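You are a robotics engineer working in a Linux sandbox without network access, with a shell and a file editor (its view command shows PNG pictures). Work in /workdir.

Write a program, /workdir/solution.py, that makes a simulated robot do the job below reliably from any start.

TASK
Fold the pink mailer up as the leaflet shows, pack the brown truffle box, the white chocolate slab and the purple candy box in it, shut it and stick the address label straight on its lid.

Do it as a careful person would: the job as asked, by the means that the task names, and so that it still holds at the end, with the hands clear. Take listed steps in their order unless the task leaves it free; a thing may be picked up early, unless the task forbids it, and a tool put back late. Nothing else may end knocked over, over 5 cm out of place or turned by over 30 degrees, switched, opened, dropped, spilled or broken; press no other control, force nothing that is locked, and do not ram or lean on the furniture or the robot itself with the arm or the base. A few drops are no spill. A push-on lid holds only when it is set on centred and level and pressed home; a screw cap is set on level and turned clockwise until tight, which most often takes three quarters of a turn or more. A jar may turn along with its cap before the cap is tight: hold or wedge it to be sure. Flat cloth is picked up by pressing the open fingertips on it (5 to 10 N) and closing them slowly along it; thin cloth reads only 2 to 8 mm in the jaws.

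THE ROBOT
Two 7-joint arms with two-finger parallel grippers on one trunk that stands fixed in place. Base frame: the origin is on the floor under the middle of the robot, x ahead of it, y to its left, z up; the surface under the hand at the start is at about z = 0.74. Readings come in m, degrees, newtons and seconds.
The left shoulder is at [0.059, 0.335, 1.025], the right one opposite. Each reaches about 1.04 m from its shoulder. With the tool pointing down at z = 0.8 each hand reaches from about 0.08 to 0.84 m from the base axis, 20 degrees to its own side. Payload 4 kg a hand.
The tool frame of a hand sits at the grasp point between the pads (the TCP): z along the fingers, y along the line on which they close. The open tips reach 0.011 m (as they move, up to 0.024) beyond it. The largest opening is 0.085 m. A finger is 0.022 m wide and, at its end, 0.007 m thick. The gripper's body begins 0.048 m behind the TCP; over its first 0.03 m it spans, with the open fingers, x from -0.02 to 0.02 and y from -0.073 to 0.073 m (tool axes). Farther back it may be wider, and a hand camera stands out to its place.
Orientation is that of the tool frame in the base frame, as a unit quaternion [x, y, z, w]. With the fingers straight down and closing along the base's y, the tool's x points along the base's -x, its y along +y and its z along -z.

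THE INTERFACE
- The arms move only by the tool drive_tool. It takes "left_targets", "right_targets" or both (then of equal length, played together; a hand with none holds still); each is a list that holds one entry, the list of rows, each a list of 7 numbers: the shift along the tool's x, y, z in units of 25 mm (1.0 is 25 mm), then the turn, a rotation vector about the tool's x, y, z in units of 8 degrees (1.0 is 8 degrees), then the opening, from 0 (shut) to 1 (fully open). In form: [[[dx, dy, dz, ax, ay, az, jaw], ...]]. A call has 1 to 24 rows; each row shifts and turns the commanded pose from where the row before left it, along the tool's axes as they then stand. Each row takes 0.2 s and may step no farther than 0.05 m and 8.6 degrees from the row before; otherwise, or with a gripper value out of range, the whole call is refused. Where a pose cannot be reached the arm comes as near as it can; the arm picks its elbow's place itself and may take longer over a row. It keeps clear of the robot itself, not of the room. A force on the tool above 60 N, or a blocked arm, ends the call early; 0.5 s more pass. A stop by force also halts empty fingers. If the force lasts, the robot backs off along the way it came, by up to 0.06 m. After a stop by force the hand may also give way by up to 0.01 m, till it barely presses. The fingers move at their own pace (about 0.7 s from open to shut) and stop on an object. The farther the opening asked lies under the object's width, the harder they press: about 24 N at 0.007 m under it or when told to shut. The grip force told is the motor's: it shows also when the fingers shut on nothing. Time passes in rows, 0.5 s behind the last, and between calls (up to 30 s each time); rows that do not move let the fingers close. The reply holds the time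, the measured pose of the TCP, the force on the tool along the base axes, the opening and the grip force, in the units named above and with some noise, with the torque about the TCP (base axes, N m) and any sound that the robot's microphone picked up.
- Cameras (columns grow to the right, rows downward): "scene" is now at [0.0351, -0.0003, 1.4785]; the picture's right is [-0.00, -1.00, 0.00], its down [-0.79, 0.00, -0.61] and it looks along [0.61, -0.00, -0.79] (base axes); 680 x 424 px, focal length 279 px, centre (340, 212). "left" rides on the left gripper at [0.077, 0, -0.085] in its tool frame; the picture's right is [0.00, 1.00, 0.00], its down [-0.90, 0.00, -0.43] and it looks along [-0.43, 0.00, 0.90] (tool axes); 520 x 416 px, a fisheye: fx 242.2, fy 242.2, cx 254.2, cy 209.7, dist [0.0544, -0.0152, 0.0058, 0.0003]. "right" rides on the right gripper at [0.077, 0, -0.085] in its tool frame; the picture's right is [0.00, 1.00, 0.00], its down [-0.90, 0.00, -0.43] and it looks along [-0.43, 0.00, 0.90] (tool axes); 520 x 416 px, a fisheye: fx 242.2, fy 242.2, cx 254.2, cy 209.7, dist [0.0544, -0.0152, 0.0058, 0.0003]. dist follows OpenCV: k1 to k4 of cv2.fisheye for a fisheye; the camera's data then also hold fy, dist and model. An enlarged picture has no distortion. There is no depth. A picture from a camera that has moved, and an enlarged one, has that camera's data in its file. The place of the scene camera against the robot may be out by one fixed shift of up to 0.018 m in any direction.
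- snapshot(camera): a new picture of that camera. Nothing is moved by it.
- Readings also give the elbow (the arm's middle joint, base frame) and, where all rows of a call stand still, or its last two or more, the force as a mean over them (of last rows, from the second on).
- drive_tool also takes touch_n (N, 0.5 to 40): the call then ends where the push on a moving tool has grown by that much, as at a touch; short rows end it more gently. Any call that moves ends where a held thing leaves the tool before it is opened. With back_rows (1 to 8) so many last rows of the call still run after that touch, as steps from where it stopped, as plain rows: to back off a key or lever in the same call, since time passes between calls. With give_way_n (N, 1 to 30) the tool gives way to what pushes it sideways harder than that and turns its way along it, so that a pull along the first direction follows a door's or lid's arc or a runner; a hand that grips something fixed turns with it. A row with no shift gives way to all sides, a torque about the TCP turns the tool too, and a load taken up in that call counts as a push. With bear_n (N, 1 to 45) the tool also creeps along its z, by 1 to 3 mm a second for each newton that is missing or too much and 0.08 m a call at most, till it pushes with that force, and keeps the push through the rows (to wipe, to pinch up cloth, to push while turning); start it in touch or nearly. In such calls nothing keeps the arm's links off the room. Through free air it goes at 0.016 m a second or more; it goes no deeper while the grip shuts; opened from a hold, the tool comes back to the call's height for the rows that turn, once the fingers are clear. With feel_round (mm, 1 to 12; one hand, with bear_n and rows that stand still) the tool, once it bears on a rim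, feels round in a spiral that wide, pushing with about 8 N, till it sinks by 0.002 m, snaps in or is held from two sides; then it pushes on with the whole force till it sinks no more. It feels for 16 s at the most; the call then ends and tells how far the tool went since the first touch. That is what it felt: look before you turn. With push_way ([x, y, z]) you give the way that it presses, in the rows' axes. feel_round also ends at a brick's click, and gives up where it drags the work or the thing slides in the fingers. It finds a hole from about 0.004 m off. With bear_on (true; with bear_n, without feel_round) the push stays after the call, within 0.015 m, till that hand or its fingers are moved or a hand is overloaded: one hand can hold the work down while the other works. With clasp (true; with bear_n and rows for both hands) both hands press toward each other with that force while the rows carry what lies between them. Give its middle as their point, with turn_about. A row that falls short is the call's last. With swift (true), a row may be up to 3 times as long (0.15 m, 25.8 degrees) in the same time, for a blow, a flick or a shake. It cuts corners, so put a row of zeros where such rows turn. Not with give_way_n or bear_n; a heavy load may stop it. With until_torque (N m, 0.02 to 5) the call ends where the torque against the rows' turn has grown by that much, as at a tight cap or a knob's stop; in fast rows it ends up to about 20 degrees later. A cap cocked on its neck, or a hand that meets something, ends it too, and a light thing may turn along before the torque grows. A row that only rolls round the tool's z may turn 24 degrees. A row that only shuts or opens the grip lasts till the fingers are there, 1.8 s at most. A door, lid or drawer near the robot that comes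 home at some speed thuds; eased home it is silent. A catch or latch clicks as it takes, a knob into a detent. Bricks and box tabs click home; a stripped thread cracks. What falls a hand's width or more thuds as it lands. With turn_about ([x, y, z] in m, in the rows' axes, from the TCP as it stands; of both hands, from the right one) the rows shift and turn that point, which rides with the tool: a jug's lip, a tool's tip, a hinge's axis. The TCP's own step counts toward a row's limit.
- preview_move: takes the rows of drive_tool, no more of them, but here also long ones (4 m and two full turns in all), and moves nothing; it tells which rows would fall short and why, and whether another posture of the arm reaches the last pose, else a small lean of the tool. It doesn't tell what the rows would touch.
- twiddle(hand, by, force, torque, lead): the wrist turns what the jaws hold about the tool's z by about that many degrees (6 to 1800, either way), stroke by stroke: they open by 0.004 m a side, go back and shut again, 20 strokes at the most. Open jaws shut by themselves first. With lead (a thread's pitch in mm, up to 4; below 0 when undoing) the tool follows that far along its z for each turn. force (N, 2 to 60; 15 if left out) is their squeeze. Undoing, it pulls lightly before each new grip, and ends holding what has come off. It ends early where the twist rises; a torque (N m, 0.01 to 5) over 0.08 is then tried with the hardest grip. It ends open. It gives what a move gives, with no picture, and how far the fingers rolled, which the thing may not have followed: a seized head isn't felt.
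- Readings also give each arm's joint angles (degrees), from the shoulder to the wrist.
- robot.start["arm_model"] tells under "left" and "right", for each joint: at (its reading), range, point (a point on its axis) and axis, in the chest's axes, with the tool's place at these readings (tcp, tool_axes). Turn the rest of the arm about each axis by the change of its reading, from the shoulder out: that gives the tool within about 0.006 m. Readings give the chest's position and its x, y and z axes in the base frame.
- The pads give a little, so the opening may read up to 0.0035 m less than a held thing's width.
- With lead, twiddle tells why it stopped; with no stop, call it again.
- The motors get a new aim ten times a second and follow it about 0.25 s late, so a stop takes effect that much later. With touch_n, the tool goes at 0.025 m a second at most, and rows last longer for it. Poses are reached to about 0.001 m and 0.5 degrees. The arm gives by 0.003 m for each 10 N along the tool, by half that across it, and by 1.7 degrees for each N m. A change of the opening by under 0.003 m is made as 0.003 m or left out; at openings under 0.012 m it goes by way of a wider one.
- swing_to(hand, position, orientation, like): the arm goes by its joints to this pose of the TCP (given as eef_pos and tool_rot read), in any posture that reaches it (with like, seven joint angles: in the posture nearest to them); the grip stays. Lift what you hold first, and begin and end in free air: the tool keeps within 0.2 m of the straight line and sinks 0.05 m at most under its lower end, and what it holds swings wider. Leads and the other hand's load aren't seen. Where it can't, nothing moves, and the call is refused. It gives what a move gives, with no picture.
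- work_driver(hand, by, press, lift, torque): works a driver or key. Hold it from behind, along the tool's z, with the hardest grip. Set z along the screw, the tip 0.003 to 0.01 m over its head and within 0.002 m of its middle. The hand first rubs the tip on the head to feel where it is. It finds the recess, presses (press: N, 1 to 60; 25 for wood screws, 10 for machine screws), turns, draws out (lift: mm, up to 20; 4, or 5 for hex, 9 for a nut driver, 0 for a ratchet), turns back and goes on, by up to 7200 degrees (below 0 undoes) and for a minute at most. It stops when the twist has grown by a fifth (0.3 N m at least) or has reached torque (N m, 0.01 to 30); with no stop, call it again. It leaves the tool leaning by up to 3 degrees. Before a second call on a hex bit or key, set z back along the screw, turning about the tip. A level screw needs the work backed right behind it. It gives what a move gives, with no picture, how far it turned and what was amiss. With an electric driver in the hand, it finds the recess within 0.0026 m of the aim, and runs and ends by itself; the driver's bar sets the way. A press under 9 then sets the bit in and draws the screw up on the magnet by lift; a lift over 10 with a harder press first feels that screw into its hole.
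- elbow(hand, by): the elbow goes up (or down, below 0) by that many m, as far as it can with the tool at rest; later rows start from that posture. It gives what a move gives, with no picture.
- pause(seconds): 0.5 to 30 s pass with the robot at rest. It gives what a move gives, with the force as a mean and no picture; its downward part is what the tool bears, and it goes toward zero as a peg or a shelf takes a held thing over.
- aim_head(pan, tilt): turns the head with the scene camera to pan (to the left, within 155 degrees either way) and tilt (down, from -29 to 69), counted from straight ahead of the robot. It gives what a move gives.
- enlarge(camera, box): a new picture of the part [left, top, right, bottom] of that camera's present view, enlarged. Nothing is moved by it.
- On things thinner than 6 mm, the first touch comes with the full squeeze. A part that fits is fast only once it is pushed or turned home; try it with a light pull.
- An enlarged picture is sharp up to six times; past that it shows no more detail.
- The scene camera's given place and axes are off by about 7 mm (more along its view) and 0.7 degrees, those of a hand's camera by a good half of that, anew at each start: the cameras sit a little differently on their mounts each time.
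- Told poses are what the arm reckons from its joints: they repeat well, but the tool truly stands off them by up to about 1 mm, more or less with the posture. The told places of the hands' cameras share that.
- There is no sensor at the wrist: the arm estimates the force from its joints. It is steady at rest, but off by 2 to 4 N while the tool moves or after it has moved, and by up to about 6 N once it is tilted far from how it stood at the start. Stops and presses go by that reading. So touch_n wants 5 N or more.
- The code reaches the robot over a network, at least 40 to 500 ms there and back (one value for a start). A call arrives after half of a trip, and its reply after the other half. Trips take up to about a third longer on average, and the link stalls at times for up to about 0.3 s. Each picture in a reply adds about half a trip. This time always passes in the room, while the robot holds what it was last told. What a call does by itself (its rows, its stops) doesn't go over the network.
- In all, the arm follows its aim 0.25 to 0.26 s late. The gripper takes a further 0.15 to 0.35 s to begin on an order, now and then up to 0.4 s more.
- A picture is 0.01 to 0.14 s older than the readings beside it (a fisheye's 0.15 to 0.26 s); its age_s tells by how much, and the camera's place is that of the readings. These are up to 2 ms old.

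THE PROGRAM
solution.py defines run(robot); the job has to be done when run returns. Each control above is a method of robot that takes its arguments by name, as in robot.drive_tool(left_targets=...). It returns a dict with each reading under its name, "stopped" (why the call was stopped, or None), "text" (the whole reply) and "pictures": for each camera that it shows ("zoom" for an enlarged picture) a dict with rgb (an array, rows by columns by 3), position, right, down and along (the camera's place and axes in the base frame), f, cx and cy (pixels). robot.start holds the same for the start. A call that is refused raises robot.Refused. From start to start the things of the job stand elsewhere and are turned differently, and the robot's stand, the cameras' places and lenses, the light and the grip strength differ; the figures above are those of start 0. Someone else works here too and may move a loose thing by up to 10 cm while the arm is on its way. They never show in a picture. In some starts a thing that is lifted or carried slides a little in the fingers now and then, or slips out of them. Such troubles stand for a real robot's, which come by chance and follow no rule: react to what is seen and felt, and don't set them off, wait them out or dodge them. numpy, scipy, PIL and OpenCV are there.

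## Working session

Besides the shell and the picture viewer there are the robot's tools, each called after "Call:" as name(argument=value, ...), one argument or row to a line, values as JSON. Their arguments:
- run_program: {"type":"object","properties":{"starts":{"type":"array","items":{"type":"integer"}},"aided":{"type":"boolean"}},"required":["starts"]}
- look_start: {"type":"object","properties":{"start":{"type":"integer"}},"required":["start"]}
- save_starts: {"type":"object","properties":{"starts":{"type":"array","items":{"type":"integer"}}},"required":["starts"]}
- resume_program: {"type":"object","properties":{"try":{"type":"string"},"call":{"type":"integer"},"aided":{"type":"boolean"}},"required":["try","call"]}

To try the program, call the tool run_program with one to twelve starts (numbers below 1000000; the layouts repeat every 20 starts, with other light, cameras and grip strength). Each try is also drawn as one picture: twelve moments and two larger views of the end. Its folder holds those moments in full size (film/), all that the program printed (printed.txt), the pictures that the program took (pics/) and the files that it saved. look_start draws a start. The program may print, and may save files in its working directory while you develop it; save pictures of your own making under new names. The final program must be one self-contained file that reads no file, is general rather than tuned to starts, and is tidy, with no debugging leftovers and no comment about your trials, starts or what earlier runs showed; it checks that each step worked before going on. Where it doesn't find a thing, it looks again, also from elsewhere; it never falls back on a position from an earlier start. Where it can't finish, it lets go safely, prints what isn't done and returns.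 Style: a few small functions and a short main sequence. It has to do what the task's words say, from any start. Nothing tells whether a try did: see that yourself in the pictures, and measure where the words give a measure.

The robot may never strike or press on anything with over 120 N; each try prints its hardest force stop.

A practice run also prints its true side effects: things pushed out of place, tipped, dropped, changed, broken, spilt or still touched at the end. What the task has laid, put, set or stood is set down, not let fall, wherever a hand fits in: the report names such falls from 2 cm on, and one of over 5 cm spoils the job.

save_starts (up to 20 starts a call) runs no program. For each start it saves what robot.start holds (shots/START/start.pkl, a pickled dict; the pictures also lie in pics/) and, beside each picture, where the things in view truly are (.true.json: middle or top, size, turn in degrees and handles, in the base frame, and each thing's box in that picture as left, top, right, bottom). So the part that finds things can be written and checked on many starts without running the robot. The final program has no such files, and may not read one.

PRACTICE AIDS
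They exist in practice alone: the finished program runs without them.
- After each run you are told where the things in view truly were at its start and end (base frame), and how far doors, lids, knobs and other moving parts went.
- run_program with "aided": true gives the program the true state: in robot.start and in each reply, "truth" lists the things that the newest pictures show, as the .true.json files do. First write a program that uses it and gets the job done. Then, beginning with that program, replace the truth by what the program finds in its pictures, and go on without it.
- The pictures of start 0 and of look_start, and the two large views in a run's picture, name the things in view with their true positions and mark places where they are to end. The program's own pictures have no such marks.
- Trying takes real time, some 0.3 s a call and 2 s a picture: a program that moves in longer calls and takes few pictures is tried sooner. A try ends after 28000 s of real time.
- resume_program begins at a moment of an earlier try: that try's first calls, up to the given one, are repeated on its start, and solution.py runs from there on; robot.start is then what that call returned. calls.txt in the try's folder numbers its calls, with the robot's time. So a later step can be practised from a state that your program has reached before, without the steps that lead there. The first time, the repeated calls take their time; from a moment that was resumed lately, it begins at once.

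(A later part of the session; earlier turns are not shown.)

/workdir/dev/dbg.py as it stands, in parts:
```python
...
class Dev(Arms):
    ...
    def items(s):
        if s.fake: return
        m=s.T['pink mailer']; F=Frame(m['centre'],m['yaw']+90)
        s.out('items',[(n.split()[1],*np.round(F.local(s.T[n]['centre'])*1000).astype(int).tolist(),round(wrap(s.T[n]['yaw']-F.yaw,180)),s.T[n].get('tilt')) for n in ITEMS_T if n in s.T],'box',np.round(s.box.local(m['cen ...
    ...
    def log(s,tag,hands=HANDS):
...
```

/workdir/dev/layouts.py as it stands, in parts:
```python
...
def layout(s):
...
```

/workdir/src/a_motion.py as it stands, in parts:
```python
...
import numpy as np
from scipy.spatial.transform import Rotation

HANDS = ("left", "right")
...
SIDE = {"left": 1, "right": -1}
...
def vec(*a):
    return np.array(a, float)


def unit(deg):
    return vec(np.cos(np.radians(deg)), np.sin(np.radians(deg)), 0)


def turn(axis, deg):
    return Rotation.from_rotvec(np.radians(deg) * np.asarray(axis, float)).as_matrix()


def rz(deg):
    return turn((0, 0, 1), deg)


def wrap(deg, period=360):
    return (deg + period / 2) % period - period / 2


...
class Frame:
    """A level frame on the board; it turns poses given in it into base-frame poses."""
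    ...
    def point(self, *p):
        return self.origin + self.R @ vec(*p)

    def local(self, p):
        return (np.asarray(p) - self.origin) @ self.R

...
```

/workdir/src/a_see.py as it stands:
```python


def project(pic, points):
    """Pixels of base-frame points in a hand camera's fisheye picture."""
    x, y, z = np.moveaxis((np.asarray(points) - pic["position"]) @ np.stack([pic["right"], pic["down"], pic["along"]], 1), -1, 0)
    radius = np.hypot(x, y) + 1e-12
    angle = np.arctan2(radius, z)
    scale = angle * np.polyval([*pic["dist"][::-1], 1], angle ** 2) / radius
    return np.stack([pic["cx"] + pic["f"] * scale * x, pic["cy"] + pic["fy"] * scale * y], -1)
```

View /workdir/pics/a.png

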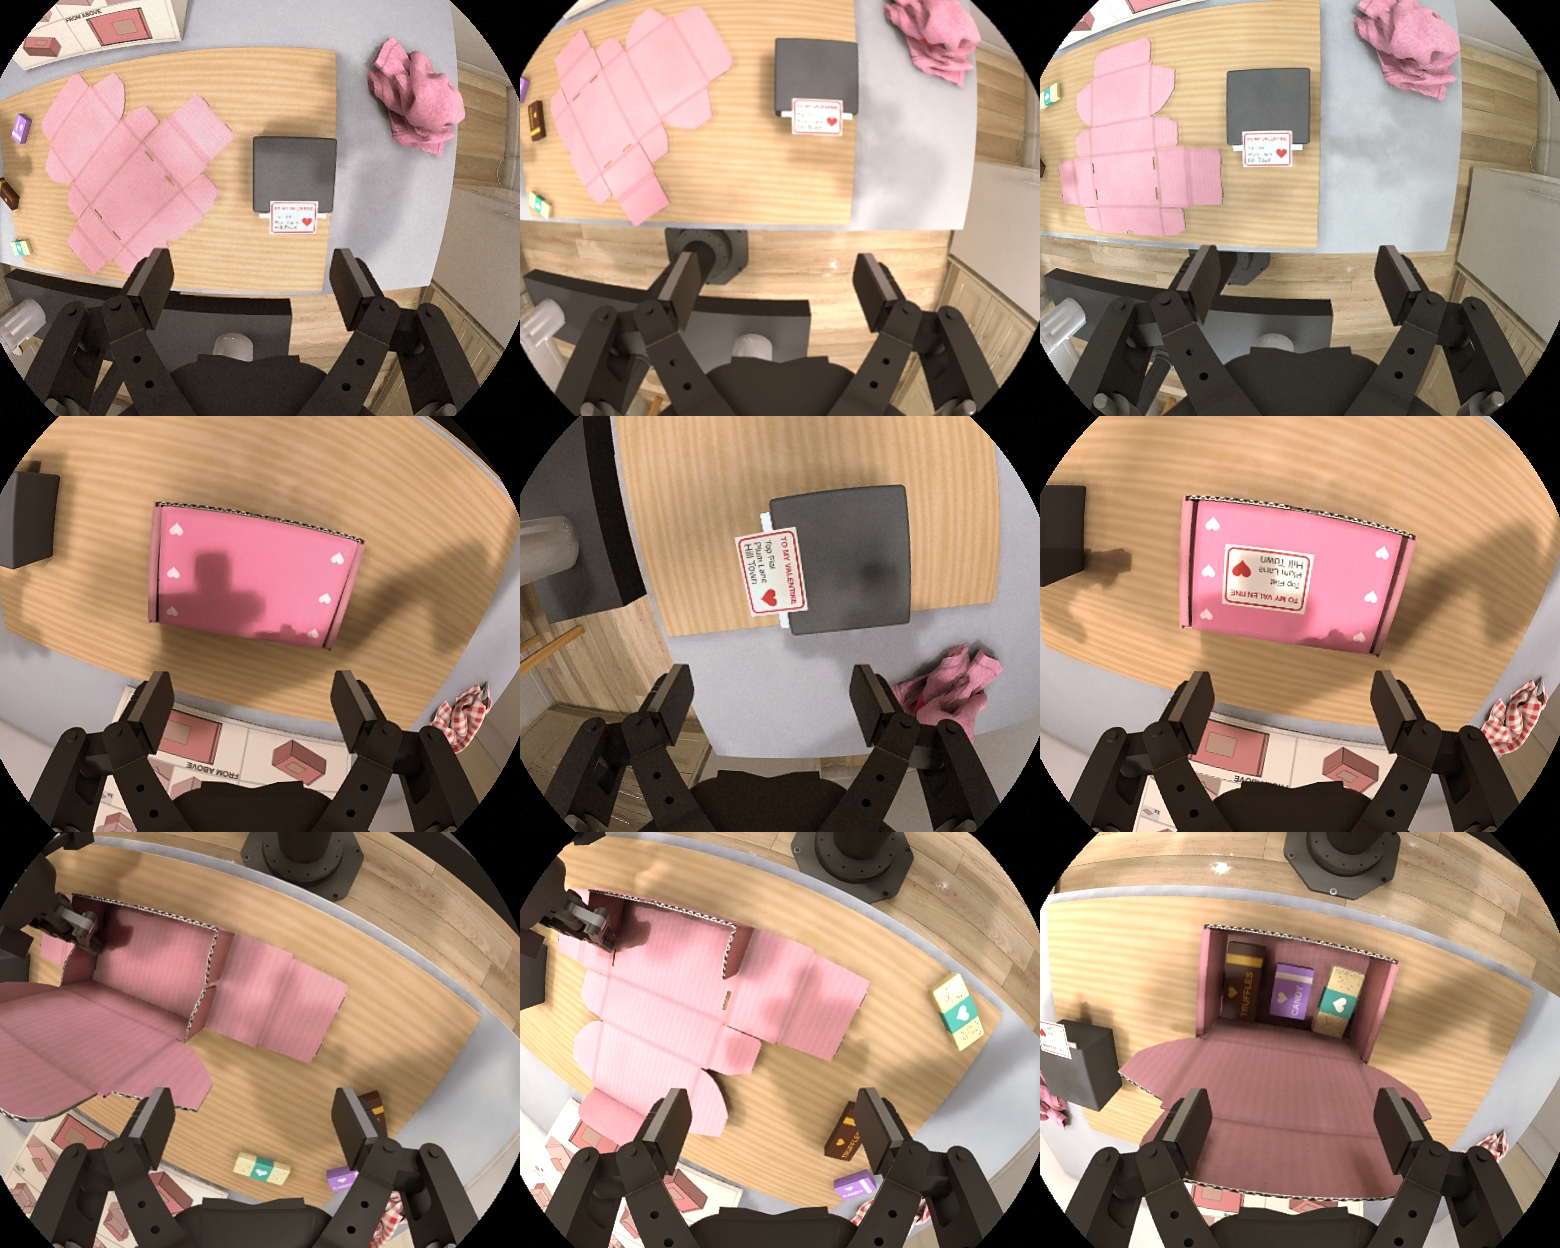

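```bash
cd /workdir && mkdir -p old && cp -r src old/src_0835 && rm src/a_see.py && git init -q 2>/dev/null; cat > src/b_shape.py <<'E'


# The mailer's frame: origin under the middle of its floor, x toward the lid, y to the left.
CARD = 0.003
HALF_X, HALF_Y = 0.0565, 0.093        # hinges round the floor
WALL, BACK, LID, FLAP = 0.0625, 0.0635, 0.109, 0.056
OUTER, RIM, INNER = 0.063, 0.007, 0.061
EAR_Y, WING_Y = 0.090, 0.082
HEIGHT = 0.0668                       # of the shut mailer


def outline(*corners):
    """Points all along the edges of a polygon."""
    corners = np.array(corners, float)
    points = np.vstack([np.linspace(a, b, int(np.linalg.norm(b - a) / 0.006) + 1, endpoint=False)
                        for a, b in zip(corners, np.roll(corners, -1, 0))])
    return np.c_[points, np.zeros(len(points))]


def mirrored(*half):
    return outline(*half, *[(x, -y) for x, y in half[::-1] if y])


def blank_panels():
    """Each panel's parent, its hinge's place and outward direction on that parent, and its outline."""
    panels = {"floor": (None, (0, 0), 0, mirrored((-HALF_X, HALF_Y), (HALF_X, HALF_Y))),
              "front": ("floor", (-HALF_X, 0), 180, mirrored((0, EAR_Y), (WALL, EAR_Y), (WALL, 0.01), (WALL - 0.007, 0.007), (WALL - 0.01, 0))),
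              "back": ("floor", (HALF_X, 0), 0, mirrored((0, EAR_Y), (BACK, EAR_Y))),
              "lid": ("back", (BACK, 0), 0, mirrored((0, WING_Y), (LID, WING_Y))),
              "flap": ("lid", (LID, 0), 0, mirrored((0, 0.078), (0.04, 0.078), (0.051, 0.073), (FLAP, 0.062)))}
    ear = vec((0, 0.0025), (0.05, 0.0025), (0.05, 0.0445), (0.028, 0.058), (0, 0.0595))
    wing = vec((0, 0.002), (0.018, 0.009), (0.035, 0.022), (0.053, 0.048), (0.053, 0.084), (0, 0.102))
    for hand, side in SIDE.items():
        panels.update({hand + " front ear": ("front", (0, -side * EAR_Y), -90 * side, outline(*ear * (1, side))),
                       hand + " back ear": ("back", (0, side * EAR_Y), 90 * side, outline(*ear * (1, -side))),
                       hand + " wing": ("lid", (0, side * WING_Y), 90 * side, outline(*wing * (1, -side))),
                       hand + " outer": ("floor", (0, side * HALF_Y), 90 * side, mirrored((0, HALF_X), (OUTER, HALF_X))),
                       hand + " rim": (hand + " outer", (OUTER, 0), 0, mirrored((0, 0.054), (RIM, 0.054))),
                       hand + " inner": (hand + " rim", (RIM, 0), 0, mirrored((0, 0.052), (INNER, 0.052)))})
    return panels


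PANELS = blank_panels()


def faces(box, folds, eye):
    """The outlines of the panels' faces that are turned toward an eye, for angles of the creases."""
    places, out = {None: (box.point(0, 0, CARD / 2), box.R)}, []
    for name, (parent, (x, y), outward, points) in PANELS.items():
        p, R = places[parent]
        (c, s, _), (cf, sf, _) = unit(outward), unit(folds.get(name, 0))
        p, R = places[name] = p + R @ (x, y, 0), R @ vec((c * cf, -s, -c * sf), (s * cf, c, -s * sf), (sf, 0, cf))
        out.append(p + points @ R.T + R[:, 2] * np.copysign(CARD / 2, (eye - p) @ R[:, 2]))
    return out
E
cat > src/c_see.py <<'E'


class View:
    """A hand camera's fisheye picture, sorted by colour. A mount (m, degrees) mends the camera's told place."""

    def __init__(self, pic, mount):
        self.pic = pic
        self.remount(mount)
        r, g, b = cv2.split(cv2.GaussianBlur(pic["rgb"].astype(np.float32), (0, 0), 0.7) + 4)
        red, blue = np.log(r / g), np.log(b / g)
        self.magenta = r + b - 2 * g
        self.purple = (blue > 0.15) & (blue > 0.75 * red) & (red > 0.05) & (b > 50)
        self.teal = (red < -0.25) & (g > 50)
        self.brown = (((red > 0.35) & (blue < -0.14) & (g < 95)) | (blue < -0.7)) & (r > 30)
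        self.pink = (red + blue > 0.15) & (blue > -0.14) & (r > 45) & ~self.purple
        self.glare = (r > 250) & (blue > -0.09) & ~self.purple
        self.wood = (blue < -0.15) & (red > 0) & (g > 70) & ~self.brown
        self.dark = (g < 125) & (blue > -0.3) & ~self.pink & ~self.purple & ~self.teal & ~self.brown
        self.white = (g > 110) & (abs(red + blue) < 0.15) & (blue > -0.25)

    def remount(self, mount):
        axes = np.stack([self.pic[key] for key in ("right", "down", "along")], 1)
        self.eye, self.axes = self.pic["position"] + axes @ mount[:3], axes @ turn(mount[3:], 1)

    def bent(self, angle):
        return angle * np.polyval([*self.pic["dist"][::-1], 1], angle ** 2)

    def pixels(self, points):
        x, y, z = np.moveaxis((points - self.eye) @ self.axes, -1, 0)
        radius = np.hypot(x, y) + 1e-12
        scale = self.bent(np.minimum(np.arctan2(radius, z), 1.6)) / radius
        return np.stack([self.pic["cx"] + self.pic["f"] * scale * x, self.pic["cy"] + self.pic["fy"] * scale * y], -1)

    def ground(self, pixel, z):
        """Where the ray of a pixel meets a height."""
        way = (np.asarray(pixel) - (self.pic["cx"], self.pic["cy"])) / (self.pic["f"], self.pic["fy"])
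        angles, radius = np.linspace(0, 1.6, 400), np.linalg.norm(way) + 1e-12
        angle = np.interp(radius, self.bent(angles), angles)
        ray = self.axes @ (*way * np.sin(angle) / radius, np.cos(angle))
        return self.eye + ray * (z - self.eye[2]) / min(ray[2], -0.05)

    def drawn(self, outlines):
        """The mask that these outlines fill."""
        mask = np.zeros(self.pink.shape, np.uint8)
        for points in outlines:
            cv2.fillPoly(mask, [np.round(self.pixels(points) * 8).astype(np.int32)], 1, shift=3)
        return mask


def sample(image, pixels):
    return cv2.remap(image.astype(np.float32), np.asarray(pixels, np.float32), None, cv2.INTER_LINEAR)


def card_edges(view, outlines, span):
    """Finds the model's silhouette in a view: the points' numbers, their normals, and where the edges are seen."""
    mask = view.drawn(outlines)
    rings = [view.pixels(points) for points in outlines]
    pixels, along = np.vstack(rings), np.vstack([np.roll(ring, -1, 0) - np.roll(ring, 1, 0) for ring in rings])
    normals = along[:, ::-1] * (1, -1) / (np.linalg.norm(along, axis=1, keepdims=True) + 1e-9)

    def across(image, offsets):
        return sample(image, pixels[:, None] + normals[:, None] * np.asarray(offsets)[:, None])
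    covered = across(mask, (-5, -2.5, 2.5, 5)) > 0.5
    behind, ahead = covered[:, :2].any(1), covered[:, 2:].any(1)
    normals[ahead] *= -1
    offsets = np.arange(-span, span + 0.1, 0.5)
    step = sum(across(view.magenta, offsets - by) - across(view.magenta, offsets + by) for by in (0.75, 1.5)) / 2
    free = ~(view.pink | view.dark | view.purple | view.brown)
    fits = (across(view.pink | view.glare, offsets - 2.5) > 0.5) & (across(free, offsets + 6) > 0.5) & (across(view.pink, offsets + 3) < 0.5)
    best = np.argmax(step * fits * (1 - 0.3 * abs(offsets) / span), 1)
    open_to_view = (behind != ahead) & (across(~view.dark, (-4, 6)).min(1) > 0.5)
    found = np.flatnonzero((behind != ahead) & ((step * fits)[np.arange(len(best)), best] > 18))
    return found, normals[found], (pixels + normals * offsets[best, None])[found], open_to_view.sum()


def fit_mailer(views, box, folds, mounts=None):
    """Fits the mailer's place, its loose creases (angle, spread) and, if given, the mounts to (hand, view) pairs.

    Gives the place, the angles and the share of the silhouette in view that agrees with them."""
    loose = [name for name, (_, spread) in folds.items() if spread]
    spreads = vec(1, 1, 1000, *[folds[name][1] for name in loose], *([0.004] * 3 + [0.4] * 3) * len(mounts or ()))

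    def model(x):
        x = x * spreads
        angles = {name: angle for name, (angle, _) in folds.items()}
        angles.update({name: angles[name] + by for name, by in zip(loose, x[3:])})
        if mounts:
            mounts.update(zip(HANDS, x[-12:].reshape(2, 6)))
            for hand, view in views:
                view.remount(mounts[hand])
        return Frame(box.origin + (x[0], x[1], 0), box.yaw + x[2]), angles

    def misses(x):
        place, angles = model(x)
        return np.hstack([((view.pixels(np.vstack(faces(place, angles, view.eye))[found]) - seen) * normals).sum(1)
                          for (_, view), (found, normals, seen, _) in zip(views, edges)])

    def cost(x, scale):
        miss = misses(x) / scale
        return np.r_[miss / (1 + miss ** 2) ** 0.4, x[3:]]
    x = np.zeros(len(spreads))
    for span in (16, 10, 5, 3, 3):
        place, angles = model(x)
        edges = [card_edges(view, faces(place, angles, view.eye), span) for _, view in views]
        if min(len(found) for found, *_ in edges) < 20:
            return place, angles, 0.0
        x = least_squares(cost, x, args=(max(1.0, span / 4),), x_scale="jac", max_nfev=8).x
    return *model(x), float((abs(misses(x)) < 2).sum() / max(40, sum(edge[3] for edge in edges)))


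def search_mailer(view, board, folds):
    """Places at which the mailer would cover the pink of a view, the likeliest first."""
    on_board = view.drawn([board.origin + mirrored((-0.22, 0.38), (0.22, 0.38))]) > 0
    seen = cv2.morphologyEx((view.pink | view.glare & on_board).astype(np.uint8), cv2.MORPH_OPEN, np.ones((3, 3)))
    count, labels = cv2.connectedComponents(cv2.dilate(seen, np.ones((5, 5))))
    seen = (labels == np.argmax(np.bincount(labels[on_board & (seen > 0)], minlength=count))) & (seen > 0)
    angles, shown, out = {name: angle for name, (angle, _) in folds.items()}, ~view.dark, []

    def middle(mask):
        m = cv2.moments(mask.astype(np.uint8))
        return view.ground(vec(m["m10"], m["m01"]) / max(m["m00"], 1), board.origin[2])
    for yaw in range(0, 360, 10) if seen.any() else ():
        box = Frame(middle(seen), yaw)
        for _ in range(4):
            mask = (view.drawn(faces(box, angles, view.eye)) > 0) & shown
            box = Frame(box.origin + 0.9 * (middle(seen) - middle(mask)), yaw)
        out.append(((mask & seen).sum() / (mask | seen).sum(), box))
    return [box for _, box in sorted(out, key=lambda pair: -pair[0])]


def find_block(view, mask, size, z):
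    """Blocks of a size, standing at height z, whose silhouettes match patches of a mask: (misfit, place) pairs."""
    ways = np.array([unit(deg)[:2] for deg in range(0, 360, 15)]).T
    corners = vec(*[(x, y, up) for x in (-0.5, 0, 0.5) for y in (-0.5, 0.5) for up in (0, 1)]) * size
    bridge = np.ones((int(np.clip(2.2 / (view.eye[2] - z), 5, 21)),) * 2)
    count, labels, stats, _ = cv2.connectedComponentsWithStats(cv2.dilate(mask.astype(np.uint8), bridge))
    out = []
    for label in 1 + np.argsort(-stats[1:, 4])[:4]:
        patch = np.argwhere((labels == label) & mask)[:, ::-1]
        if len(patch) < 25:
            continue
        extent, start = (patch @ ways).max(0), view.ground(patch.mean(0), z + size[2] / 2)

        def misses(x):
            return (view.pixels(vec(x[0], x[1], z) + corners @ rz(x[2]).T) @ ways).max(0) - extent
        fit = min((least_squares(misses, (*start[:2], yaw), x_scale=(0.01, 0.01, 10), loss="soft_l1", max_nfev=25)
                   for yaw in (0, 45, 90, 135)), key=lambda fit: fit.cost)
        out.append((np.sqrt(np.mean(fit.fun ** 2) / len(patch)), Frame((*fit.x[:2], z), fit.x[2])))
    return sorted(out, key=lambda pair: pair[0])
E
sed -i 's/^from scipy.spatial.transform import Rotation/from scipy.optimize import least_squares\nfrom scipy.spatial.transform import Rotation/' src/a_motion.py
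cat > dev/p.py <<'E'
import pickle,sys,time,glob
sys.path.insert(0,'/workdir/dev')
for f in ('a_motion','b_shape','c_see'): exec(open(f'/workdir/src/{f}.py').read())
from layouts import layout
def load(run,tag): return pickle.load(open(f'/workdir/runs/{run}/view_{tag}.pkl','rb'))
def tbox(T): m=T['pink mailer']; return Frame((*m['centre'][:2],.748),m['yaw']+90)
def err(b,T): t=tbox(T); return '%5.1f %5.1f %5.1f'%(*(t.local(b.origin)*1000)[:2],wrap(b.yaw-t.yaw))
def overlay(view,box,angles,k=2,span=3):
    im=cv2.resize(view.pic['rgb'],None,fx=k,fy=k,interpolation=cv2.INTER_CUBIC)[:,:,::-1].copy(); F=faces(box,angles,view.eye)
    found,n,seen,_=card_edges(view,F,span); P=view.pixels(np.vstack(F))
    for p in P: cv2.circle(im,tuple(((p+.5)*k-.5).round().astype(int)),0,(255,0,0),-1)
    for i,q,nn in zip(found,seen,n):
        d=(q-P[i])@nn; cv2.line(im,tuple(((P[i]+.5)*k-.5).round().astype(int)),tuple(((P[i]+5*d*nn+.5)*k-.5).round().astype(int)),(0,120,0) if d>0 else (0,0,255),1)
    return im
E
cat > dev/p1.py <<'E'
exec(open('/workdir/dev/p.py').read())
ims=[]
for s in (11,19,4,18):
    D=[load(f'040_start{s}',t) for t in ('wide','blank')]; T=D[0]['T']
    V=[('left',View(d['pic'],np.zeros(6))) for d in D]
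    board=Frame((*layout(s)['parcel board']['centre'][:2],.748),0)
    t=time.time(); c=search_mailer(V[0][1],board,{}); print('search',err(c[0],T),'|',err(c[1],T),'%.1fs'%(time.time()-t))
    for v in V:
        t=time.time(); b,a,q=fit_mailer([v],c[0],{}); print(' single',err(b,T),'%.2f %.1fs'%(q,time.time()-t))
    M={h:np.zeros(6) for h in HANDS}
    t=time.time(); b,a,q=fit_mailer(V,b,{},M); print(' joint ',err(b,T),'%.2f %.1fs'%(q,time.time()-t),np.round(M['left']*[1e3,1e3,1e3,1,1,1],2))
    ims.append(np.hstack([overlay(v,b,a)[:640] for _,v in V]))
cv2.imwrite('pics/a.png',np.vstack(ims[1:3]))
E
python3 dev/p1.py
```

```text
search   4.4   6.5   0.0 |   4.8  18.5 -10.0 0.2s
 single   3.1   6.5   0.1 0.96 0.1s
 single   4.2  -3.4  -0.0 1.00 0.1s
 joint    2.6   1.5  -0.0 0.97 0.6s [ 1.13 -2.1  -1.92  0.06  0.39  0.17]
search  -2.7   0.4   0.0 |  -2.6  14.6 -10.0 0.2s
 single  -3.1  -1.1  -0.3 0.90 0.1s
 single   2.4  -0.2  -0.7 0.79 0.1s
 joint    0.2  -1.5  -0.4 1.01 0.6s [ 1.99 -1.1   4.44  0.08  0.23  0.01]
search  -4.5   3.7   0.0 |  -3.3  14.3 -10.0 0.2s
 single  -4.7   3.6  -0.1 1.00 0.1s
 single   2.9   0.1  -0.1 1.01 0.1s
 joint   -1.2   1.0  -0.0 1.00 0.6s [ 1.97 -2.13 -2.16  0.12  0.05 -0.01]
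search  12.9   0.4   0.0 |  12.6  10.8 -10.0 0.2s
 single  11.3   0.5  -0.0 0.98 0.1s
 single  -9.6  -7.4   0.2 0.84 0.1s
 joint   -0.6  -1.7   0.2 1.00 0.6s [ 2.81  8.92 -0.01 -0.38 -0.13 -0.09]
```

View /workdir/pics/a.png

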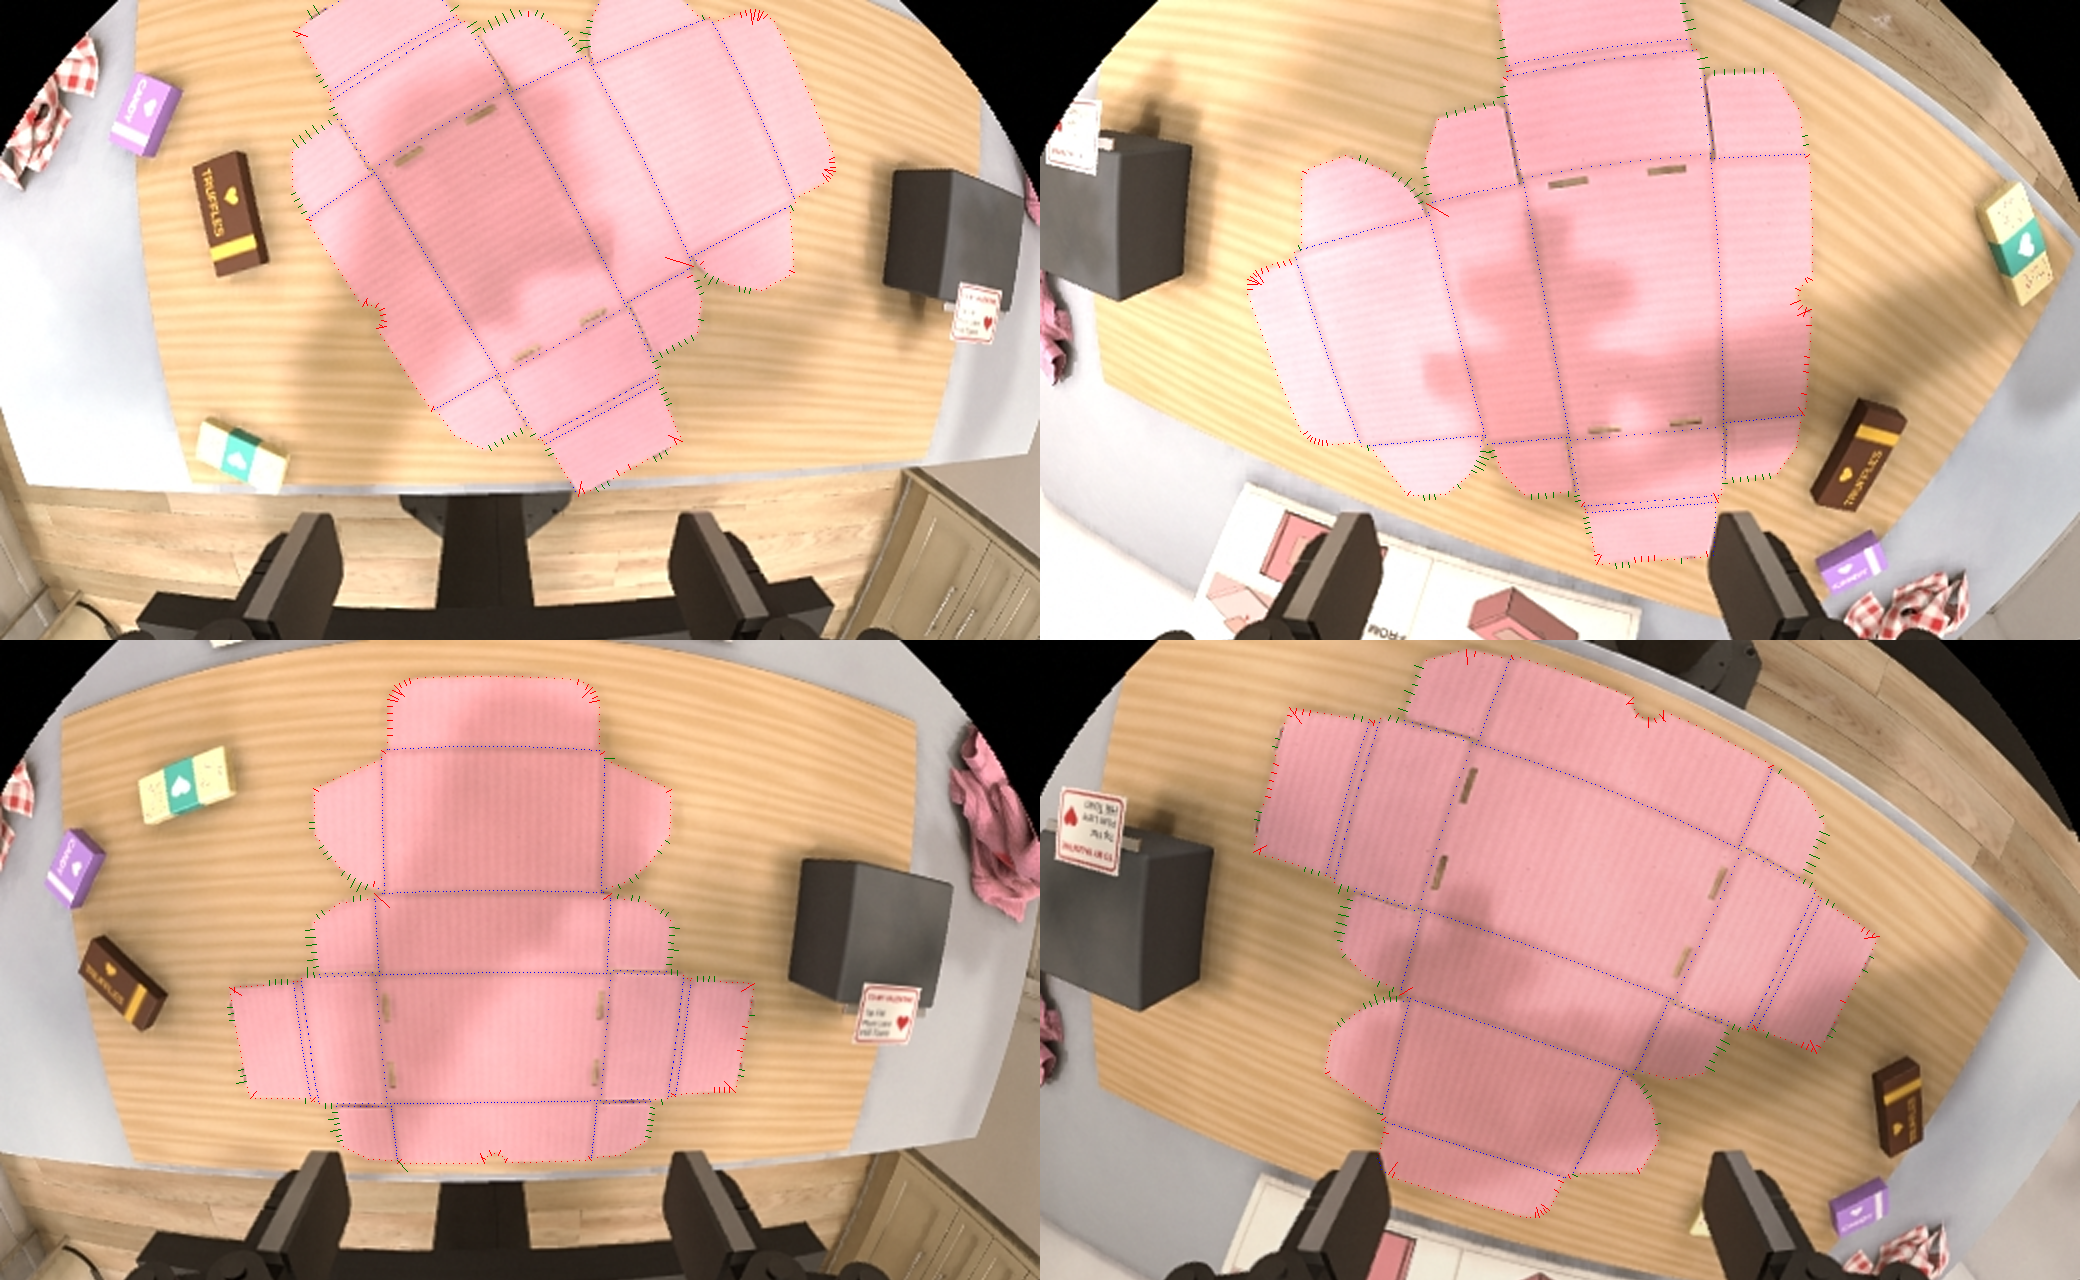

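```bash
cd /workdir && cat > dev/p2.py <<'E'
exec(open('/workdir/dev/p.py').read())
acc={}; flat=np.vstack(faces(Frame((0,0,0),0),{},vec(0,0,1))); names=sum([[n]*len(p[3]) for n,p in PANELS.items()],[])
def add(v,b):
    found,n,seen,_=card_edges(v,faces(b,{},v.eye),3)
    for i,q in zip(found,seen):
        acc.setdefault(i,[]).append(b.local(v.ground(q,.751))[:2]-flat[i,:2])
for run,s in [('040',11),('040',19),('040',4),('040',18),('037',11),('037',19),('037',4),('037',3)]:
    D=[load(f'{run}_start{s}',t) for t in ('wide','blank')]; T=D[0]['T']
    V=[('left',View(d['pic'],np.zeros(6))) for d in D]; M={h:np.zeros(6) for h in HANDS}
    b,a,q=fit_mailer(V,tbox(T),{},M); print(run,s,err(b,T),'%.2f'%q,np.round(M['left']*[1e3,1e3,1e3,1,1,1],2))
    for _,v in V: add(v,b)
im=np.full((1400,1300,3),255,np.uint8); px=lambda p:(int(400+p[0]*3000),int(700-p[1]*3000))
for i,l in acc.items():
    if len(l)<4: continue
    d=np.median(l,0); cv2.circle(im,px(flat[i]),2,(255,0,0),-1); cv2.line(im,px(flat[i]),px(flat[i,:2]+10*d),(0,0,255),1)
cv2.line(im,(20,20),(50,20),(0,0,0),2); cv2.imwrite('pics/a.png',im)
E
python3 dev/p2.py
```

```text
040 11   2.6   1.5  -0.0 0.97 [ 1.16 -2.19 -1.95  0.04  0.39  0.17]
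040 19   0.2  -1.6  -0.4 1.01 [ 1.91 -1.12  4.44  0.08  0.24  0.02]
040 4  -1.2   1.0  -0.0 1.00 [ 1.99 -2.12 -2.2   0.12  0.05 -0.01]
040 18  -0.6  -1.6   0.2 1.01 [ 2.76  8.99 -0.02 -0.37 -0.12 -0.09]
037 11   1.9   2.6  -0.2 0.98 [ 1.88 -2.47 -2.29  0.02  0.28  0.35]
037 19  -0.1  -1.4  -0.4 0.99 [ 2.3  -0.92  5.59  0.04  0.34 -0.08]
037 4  -1.5   1.9  -0.4 1.00 [ 2.16 -2.64 -2.17  0.09 -0.04  0.34]
037 3  -0.0   2.7  -0.5 0.98 [ 3.08  0.45 -2.83 -0.33 -0.38  0.09]
```

View /workdir/pics/a.png

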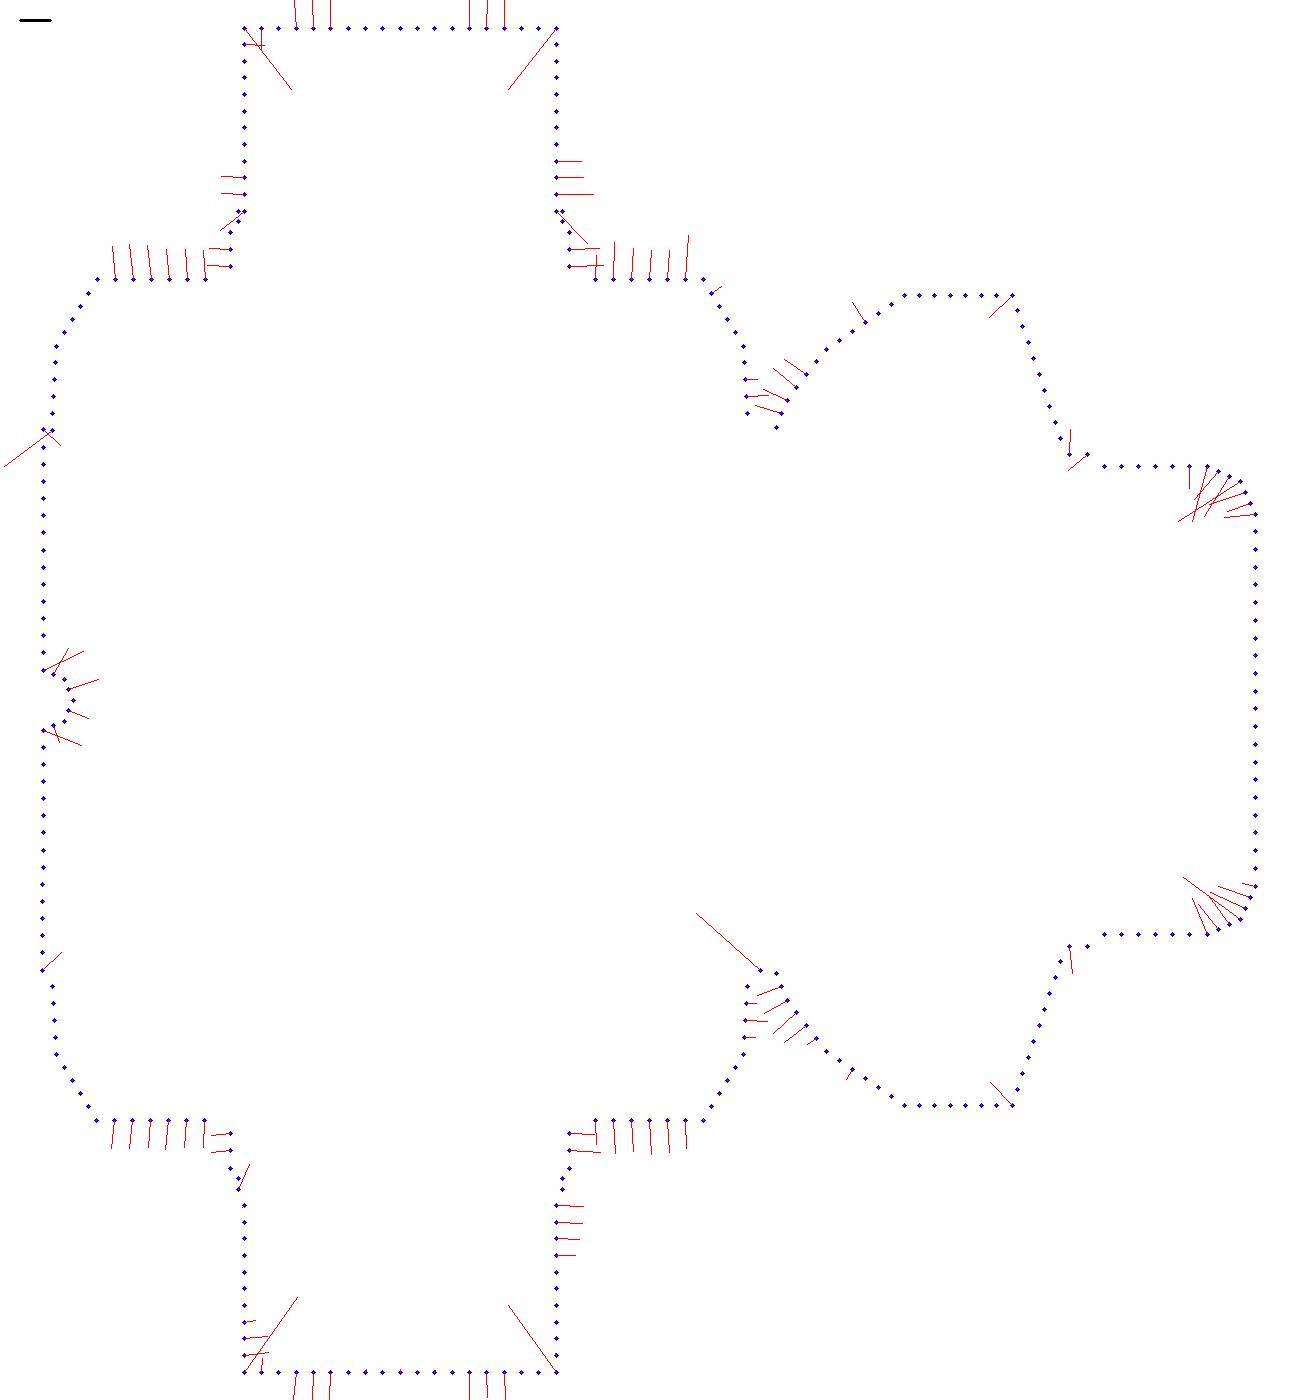

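```bash
cd /workdir && python3 - <<'E'
s=open('src/b_shape.py').read()
s=s.replace("mirrored((0, 0.078), (0.04, 0.078), (0.051, 0.073), (FLAP, 0.062))","mirrored((0, 0.078), (0.034, 0.078), (0.049, 0.0715), (FLAP, 0.057))")
s=s.replace("vec((0, 0.0025), (0.05, 0.0025), (0.05, 0.0445), (0.028, 0.058), (0, 0.0595))","vec((0, 0.0025), (0.051, 0.0025), (0.051, 0.044), (0.028, 0.058), (0, 0.06))")
s=s.replace("vec((0, 0.002), (0.018, 0.009), (0.035, 0.022), (0.053, 0.048)","vec((0, 0.001), (0.018, 0.008), (0.035, 0.022), (0.053, 0.048)")
s=s.replace("mirrored((0, 0.052), (INNER, 0.052))","mirrored((0, 0.053), (INNER, 0.0515))")
open('src/b_shape.py','w').write(s)
s=open('src/c_see.py').read()
s=s.replace('''    best = np.argmax(step * fits * (1 - 0.3 * abs(offsets) / span), 1)
''','''    score = step * fits * (1 - 0.3 * abs(offsets) / span)
    best = np.argmax(score, 1)
    peak = np.maximum(step - 0.7 * score.max(1, keepdims=True), 1e-9) * (abs(offsets - offsets[best, None]) <= 1.5)
''').replace('''((step * fits)[np.arange(len(best)), best] > 18))''','''(score.max(1) > 16))''').replace('''normals * offsets[best, None])[found]''','''normals * (peak @ offsets / peak.sum(1))[:, None])[found]''')
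open('src/c_see.py','w').write(s)
E
cat > dev/p3.py <<'E'
exec(open('/workdir/dev/p.py').read())
for run,s in [('040',11),('040',19),('040',4),('040',18),('037',11),('037',19),('037',4),('037',3)]:
    for tags in (('wide','blank'),('wide','blank','items'),('wide','blank','items','feeder')):
        if run=='040' and len(tags)>2: continue
        D=[load(f'{run}_start{s}',t) for t in tags]; T=D[0]['T']
        V=[('right' if t=='feeder' else 'left',View(d['pic'],np.zeros(6))) for t,d in zip(tags,D)]; M={h:np.zeros(6) for h in HANDS}
        b,a,q=fit_mailer(V,tbox(T),{},M); print(run,s,len(tags),err(b,T),'%.2f'%q,*[np.round(M[h]*[1e3,1e3,1e3,1,1,1],2) for h in HANDS])
    print('   eyes',[np.round(v.eye-b.origin,2).tolist() for _,v in V])
E
python3 dev/p3.py
```

```text
040 11 2   2.6   1.4   0.0 0.98 [ 0.05 -1.63 -1.98  0.12  0.53  0.18] [0. 0. 0. 0. 0. 0.]
   eyes [[0.17, 0.13, 0.37], [-0.03, 0.01, 0.32]]
040 19 2   0.3  -1.4  -0.5 1.01 [ 1.31 -2.32  4.01 -0.1   0.31  0.08] [0. 0. 0. 0. 0. 0.]
   eyes [[0.0, 0.01, 0.37], [-0.08, -0.05, 0.31]]
040 4 2  -1.1   1.1  -0.0 1.01 [ 1.78 -2.37 -2.22  0.08  0.08 -0.01] [0. 0. 0. 0. 0. 0.]
   eyes [[0.13, 0.0, 0.38], [-0.01, -0.02, 0.32]]
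040 18 2  -0.5  -1.5   0.2 1.01 [ 2.93  9.43  0.13 -0.3  -0.13 -0.09] [0. 0. 0. 0. 0. 0.]
   eyes [[0.17, 0.0, 0.37], [-0.01, -0.02, 0.32]]
037 11 2   2.1   2.3  -0.0 0.98 [ 1.35 -2.   -2.15  0.06  0.36  0.22] [0. 0. 0. 0. 0. 0.]
037 11 3   2.0   2.5   0.0 0.98 [ 1.65 -2.61 -2.42 -0.01  0.33  0.19] [0. 0. 0. 0. 0. 0.]
037 11 4   2.0   2.5   0.0 0.99 [ 1.64 -2.61 -2.42 -0.01  0.33  0.19] [-2.73  1.96 -2.54  0.12  0.01 -0.07]
   eyes [[0.06, 0.24, 0.47], [-0.06, 0.1, 0.36], [0.0, 0.2, 0.41], [0.09, -0.25, 0.41]]
037 19 2   0.2  -1.4  -0.6 1.00 [ 1.69 -2.11  5.37 -0.08  0.38  0.05] [0. 0. 0. 0. 0. 0.]
037 19 3   0.2  -1.4  -0.7 1.00 [ 2.09 -2.44  5.12 -0.09  0.26  0.24] [0. 0. 0. 0. 0. 0.]
037 19 4   0.2  -1.4  -0.8 1.00 [ 2.07 -2.57  5.07 -0.1   0.25  0.27] [-2.81 -2.1  -4.67  0.11  0.13 -0.07]
   eyes [[-0.1, 0.13, 0.47], [-0.08, 0.0, 0.35], [-0.01, 0.09, 0.41], [-0.06, -0.36, 0.41]]
037 4 2  -1.3   1.6  -0.2 1.00 [ 1.97 -2.51 -2.09  0.11  0.01  0.18] [0. 0. 0. 0. 0. 0.]
037 4 3  -1.4   1.6   0.1 1.00 [ 2.64 -2.83 -2.36  0.06 -0.01 -0.06] [0. 0. 0. 0. 0. 0.]
037 4 4  -1.4   1.5   0.1 1.00 [ 2.6  -2.82 -2.35  0.06 -0.   -0.06] [-5.27  4.79 -4.8   0.48  0.06 -0.26]
   eyes [[0.02, 0.12, 0.47], [-0.05, 0.06, 0.36], [0.06, 0.18, 0.41], [0.05, -0.37, 0.42]]
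037 3 2   0.2   2.6  -0.4 0.99 [ 3.65  1.02 -2.95 -0.28 -0.44  0.  ] [0. 0. 0. 0. 0. 0.]
037 3 3   0.5   2.2   0.1 0.99 [ 4.3   0.66 -3.29 -0.38 -0.43 -0.5 ] [0. 0. 0. 0. 0. 0.]
037 3 4   0.5   2.2   0.1 0.99 [ 4.27  0.64 -3.3  -0.38 -0.43 -0.5 ] [-4.13  0.18 -1.71 -0.26  0.1   0.06]
   eyes [[0.07, 0.22, 0.47], [-0.05, 0.06, 0.36], [0.06, 0.18, 0.42], [0.1, -0.27, 0.41]]
```

```bash
cd /workdir && cat > dev/p4.py <<'E'
exec(open('/workdir/dev/p.py').read())
def joint(V,b,mode):
    base=[(np.stack([v.pic[k] for k in("right","down","along")],1),v.pic['position']) for _,v in V]
    def model(x):
        for i,((A,p),(_,v)) in enumerate(zip(base,V)):
            w=(x[9:11] if mode=='common' else x[9+2*i:11+2*i] if mode=='each' else (0,0)); W=turn((*w,0),.2)
            v.eye=p+A@(x[3:6]*.004); v.axes=W@A@turn(x[6:9],.4)
        return Frame(b.origin+(x[0]*.01,x[1]*.01,0),b.yaw+x[2])
    x=np.zeros(9+2*len(V))
    for span in (10,5,3,3):
        pl=model(x); E=[card_edges(v,faces(pl,{},v.eye),span) for _,v in V]
        def miss(x):
            pl=model(x); return np.hstack([((v.pixels(np.vstack(faces(pl,{},v.eye))[f])-s)*n).sum(1) for (_,v),(f,n,s,_) in zip(V,E)])
        def cost(x):
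            m=miss(x)/max(.5,span/6); return np.r_[m/(1+m*m)**.4,x[3:]]
        x=least_squares(cost,x,max_nfev=10).x
    return model(x),x,np.median(abs(miss(x)))
for run,s in [('040',11),('037',11),('040',19),('037',19),('040',4),('037',4),('040',18),('037',3)]:
    tags=('wide','blank')+(('items',) if run=='037' else ())
    D=[load(f'{run}_start{s}',t) for t in tags]; T=D[0]['T']
    for mode in ('none','common','each'):
        V=[('left',View(d['pic'],np.zeros(6))) for d in D]
        b,x,m=joint(V,tbox(T),mode); print(run,s,'%-6s'%mode,np.round((b.origin-tbox(T).origin)[:2]*1000,1),'%.1f'%wrap(b.yaw-tbox(T).yaw),'med %.3f'%m,np.round(x[3:6]*4,1),np.round(x[6:9]*.4,2),np.round(x[9:]*.2,2) if mode!='none' else '')
E
python3 dev/p4.py
```

```text
040 11 none   [1.1 2.5] 0.1 med 0.356 [-1.1 -1.6 -1.9] [0.14 0.69 0.16] 
040 11 common [0.9 1.6] -0.0 med 0.340 [-0.5 -1.8 -2. ] [0.11 0.57 0.25] [-0.15  0.01  0.    0.  ]
040 11 each   [0.9 1.7] -0.0 med 0.339 [-0.5 -1.8 -2. ] [0.11 0.54 0.23] [-0.17  0.01 -0.09  0.04]
037 11 none   [-0.1  3.2] -0.0 med 0.271 [ 1.6 -2.6 -2.4] [-0.01  0.33  0.21] 
037 11 common [-1.   4.3] 0.1 med 0.254 [ 1.7 -2.6 -2.9] [-0.02  0.35  0.15] [0.15 0.12 0.   0.   0.   0.  ]
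037 11 each   [0.2 3.8] 0.2 med 0.253 [ 0.9 -2.3 -2.3] [-0.07  0.47  0.05] [ 0.13 -0.06  0.07  0.08 -0.06  0.01]
040 19 none   [-1.2 -1. ] -0.4 med 0.289 [ 1.1 -2.6  3.9] [-0.14  0.37 -0.01] 
040 19 common [-1.  -1.6] -0.5 med 0.286 [ 0.9 -3.1  3.9] [-0.2   0.38  0.05] [-0.08 -0.02  0.    0.  ]
040 19 each   [-1.  -1.6] -0.4 med 0.278 [ 0.9 -3.1  3.9] [-0.15  0.34  0.01] [-0.13  0.02 -0.01 -0.05]
037 19 none   [-1.1 -0.9] -0.6 med 0.281 [ 1.9 -2.6  5.2] [-0.11  0.31  0.17] 
037 19 common [-2.4 -1.4] -0.7 med 0.282 [ 1.9 -2.8  4.9] [-0.11  0.27  0.3 ] [-0.06  0.15  0.    0.    0.    0.  ]
037 19 each   [-1.8 -1. ] -0.6 med 0.278 [ 1.9 -2.1  5.2] [-0.16  0.4   0.17] [ 0.09 -0.03 -0.14  0.14 -0.14  0.01]
040 4 none   [-1.2  1.1] 0.0 med 0.290 [ 2.1 -2.2 -2.2] [ 0.1   0.06 -0.05] 
040 4 common [-1.3  0.8] -0.0 med 0.295 [ 2.2 -2.3 -2.2] [ 0.09  0.04 -0.03] [-0.04  0.01  0.    0.  ]
040 4 each   [-1.3  0.9] 0.0 med 0.293 [ 2.2 -2.3 -2.2] [ 0.09  0.04 -0.03] [-0.03  0.01 -0.03  0.02]
037 4 none   [-1.4  1.5] 0.1 med 0.264 [ 2.9 -2.7 -2.3] [ 0.07 -0.03 -0.07] 
037 4 common [-2.  4.] 0.1 med 0.251 [ 2.7 -2.2 -3. ] [ 0.1   0.03 -0.12] [0.31 0.06 0.   0.   0.   0.  ]
037 4 each   [-1.2  3. ] 0.0 med 0.243 [ 1.7 -2.4 -2.4] [0.06 0.07 0.01] [ 0.15 -0.06  0.22  0.02 -0.   -0.05]
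040 18 none   [-0.6 -1.5] 0.2 med 0.303 [3.8 9.7 0.2] [-0.25 -0.23 -0.13] 
040 18 common [-0.2 -1.2] 0.3 med 0.287 [3.5 9.7 0.2] [-0.26 -0.18 -0.15] [ 0.06 -0.06  0.    0.  ]
040 18 each   [-0.2 -1.3] 0.3 med 0.285 [3.5 9.6 0.1] [-0.22 -0.2  -0.15] [ 0.01 -0.01  0.08 -0.1 ]
037 3 none   [0.7 2.1] 0.2 med 0.315 [ 4.8  1.1 -3.2] [-0.33 -0.47 -0.6 ] 
037 3 common [-0.6  3.8] 0.3 med 0.298 [ 4.5  1.2 -4.2] [-0.36 -0.41 -0.62] [0.22 0.14 0.   0.   0.   0.  ]
037 3 each   [-0.1  3.2] -0.2 med 0.296 [ 3.8  1.1 -3.4] [-0.26 -0.42 -0.15] [ 0.1   0.07  0.1   0.   -0.07 -0.18]
```

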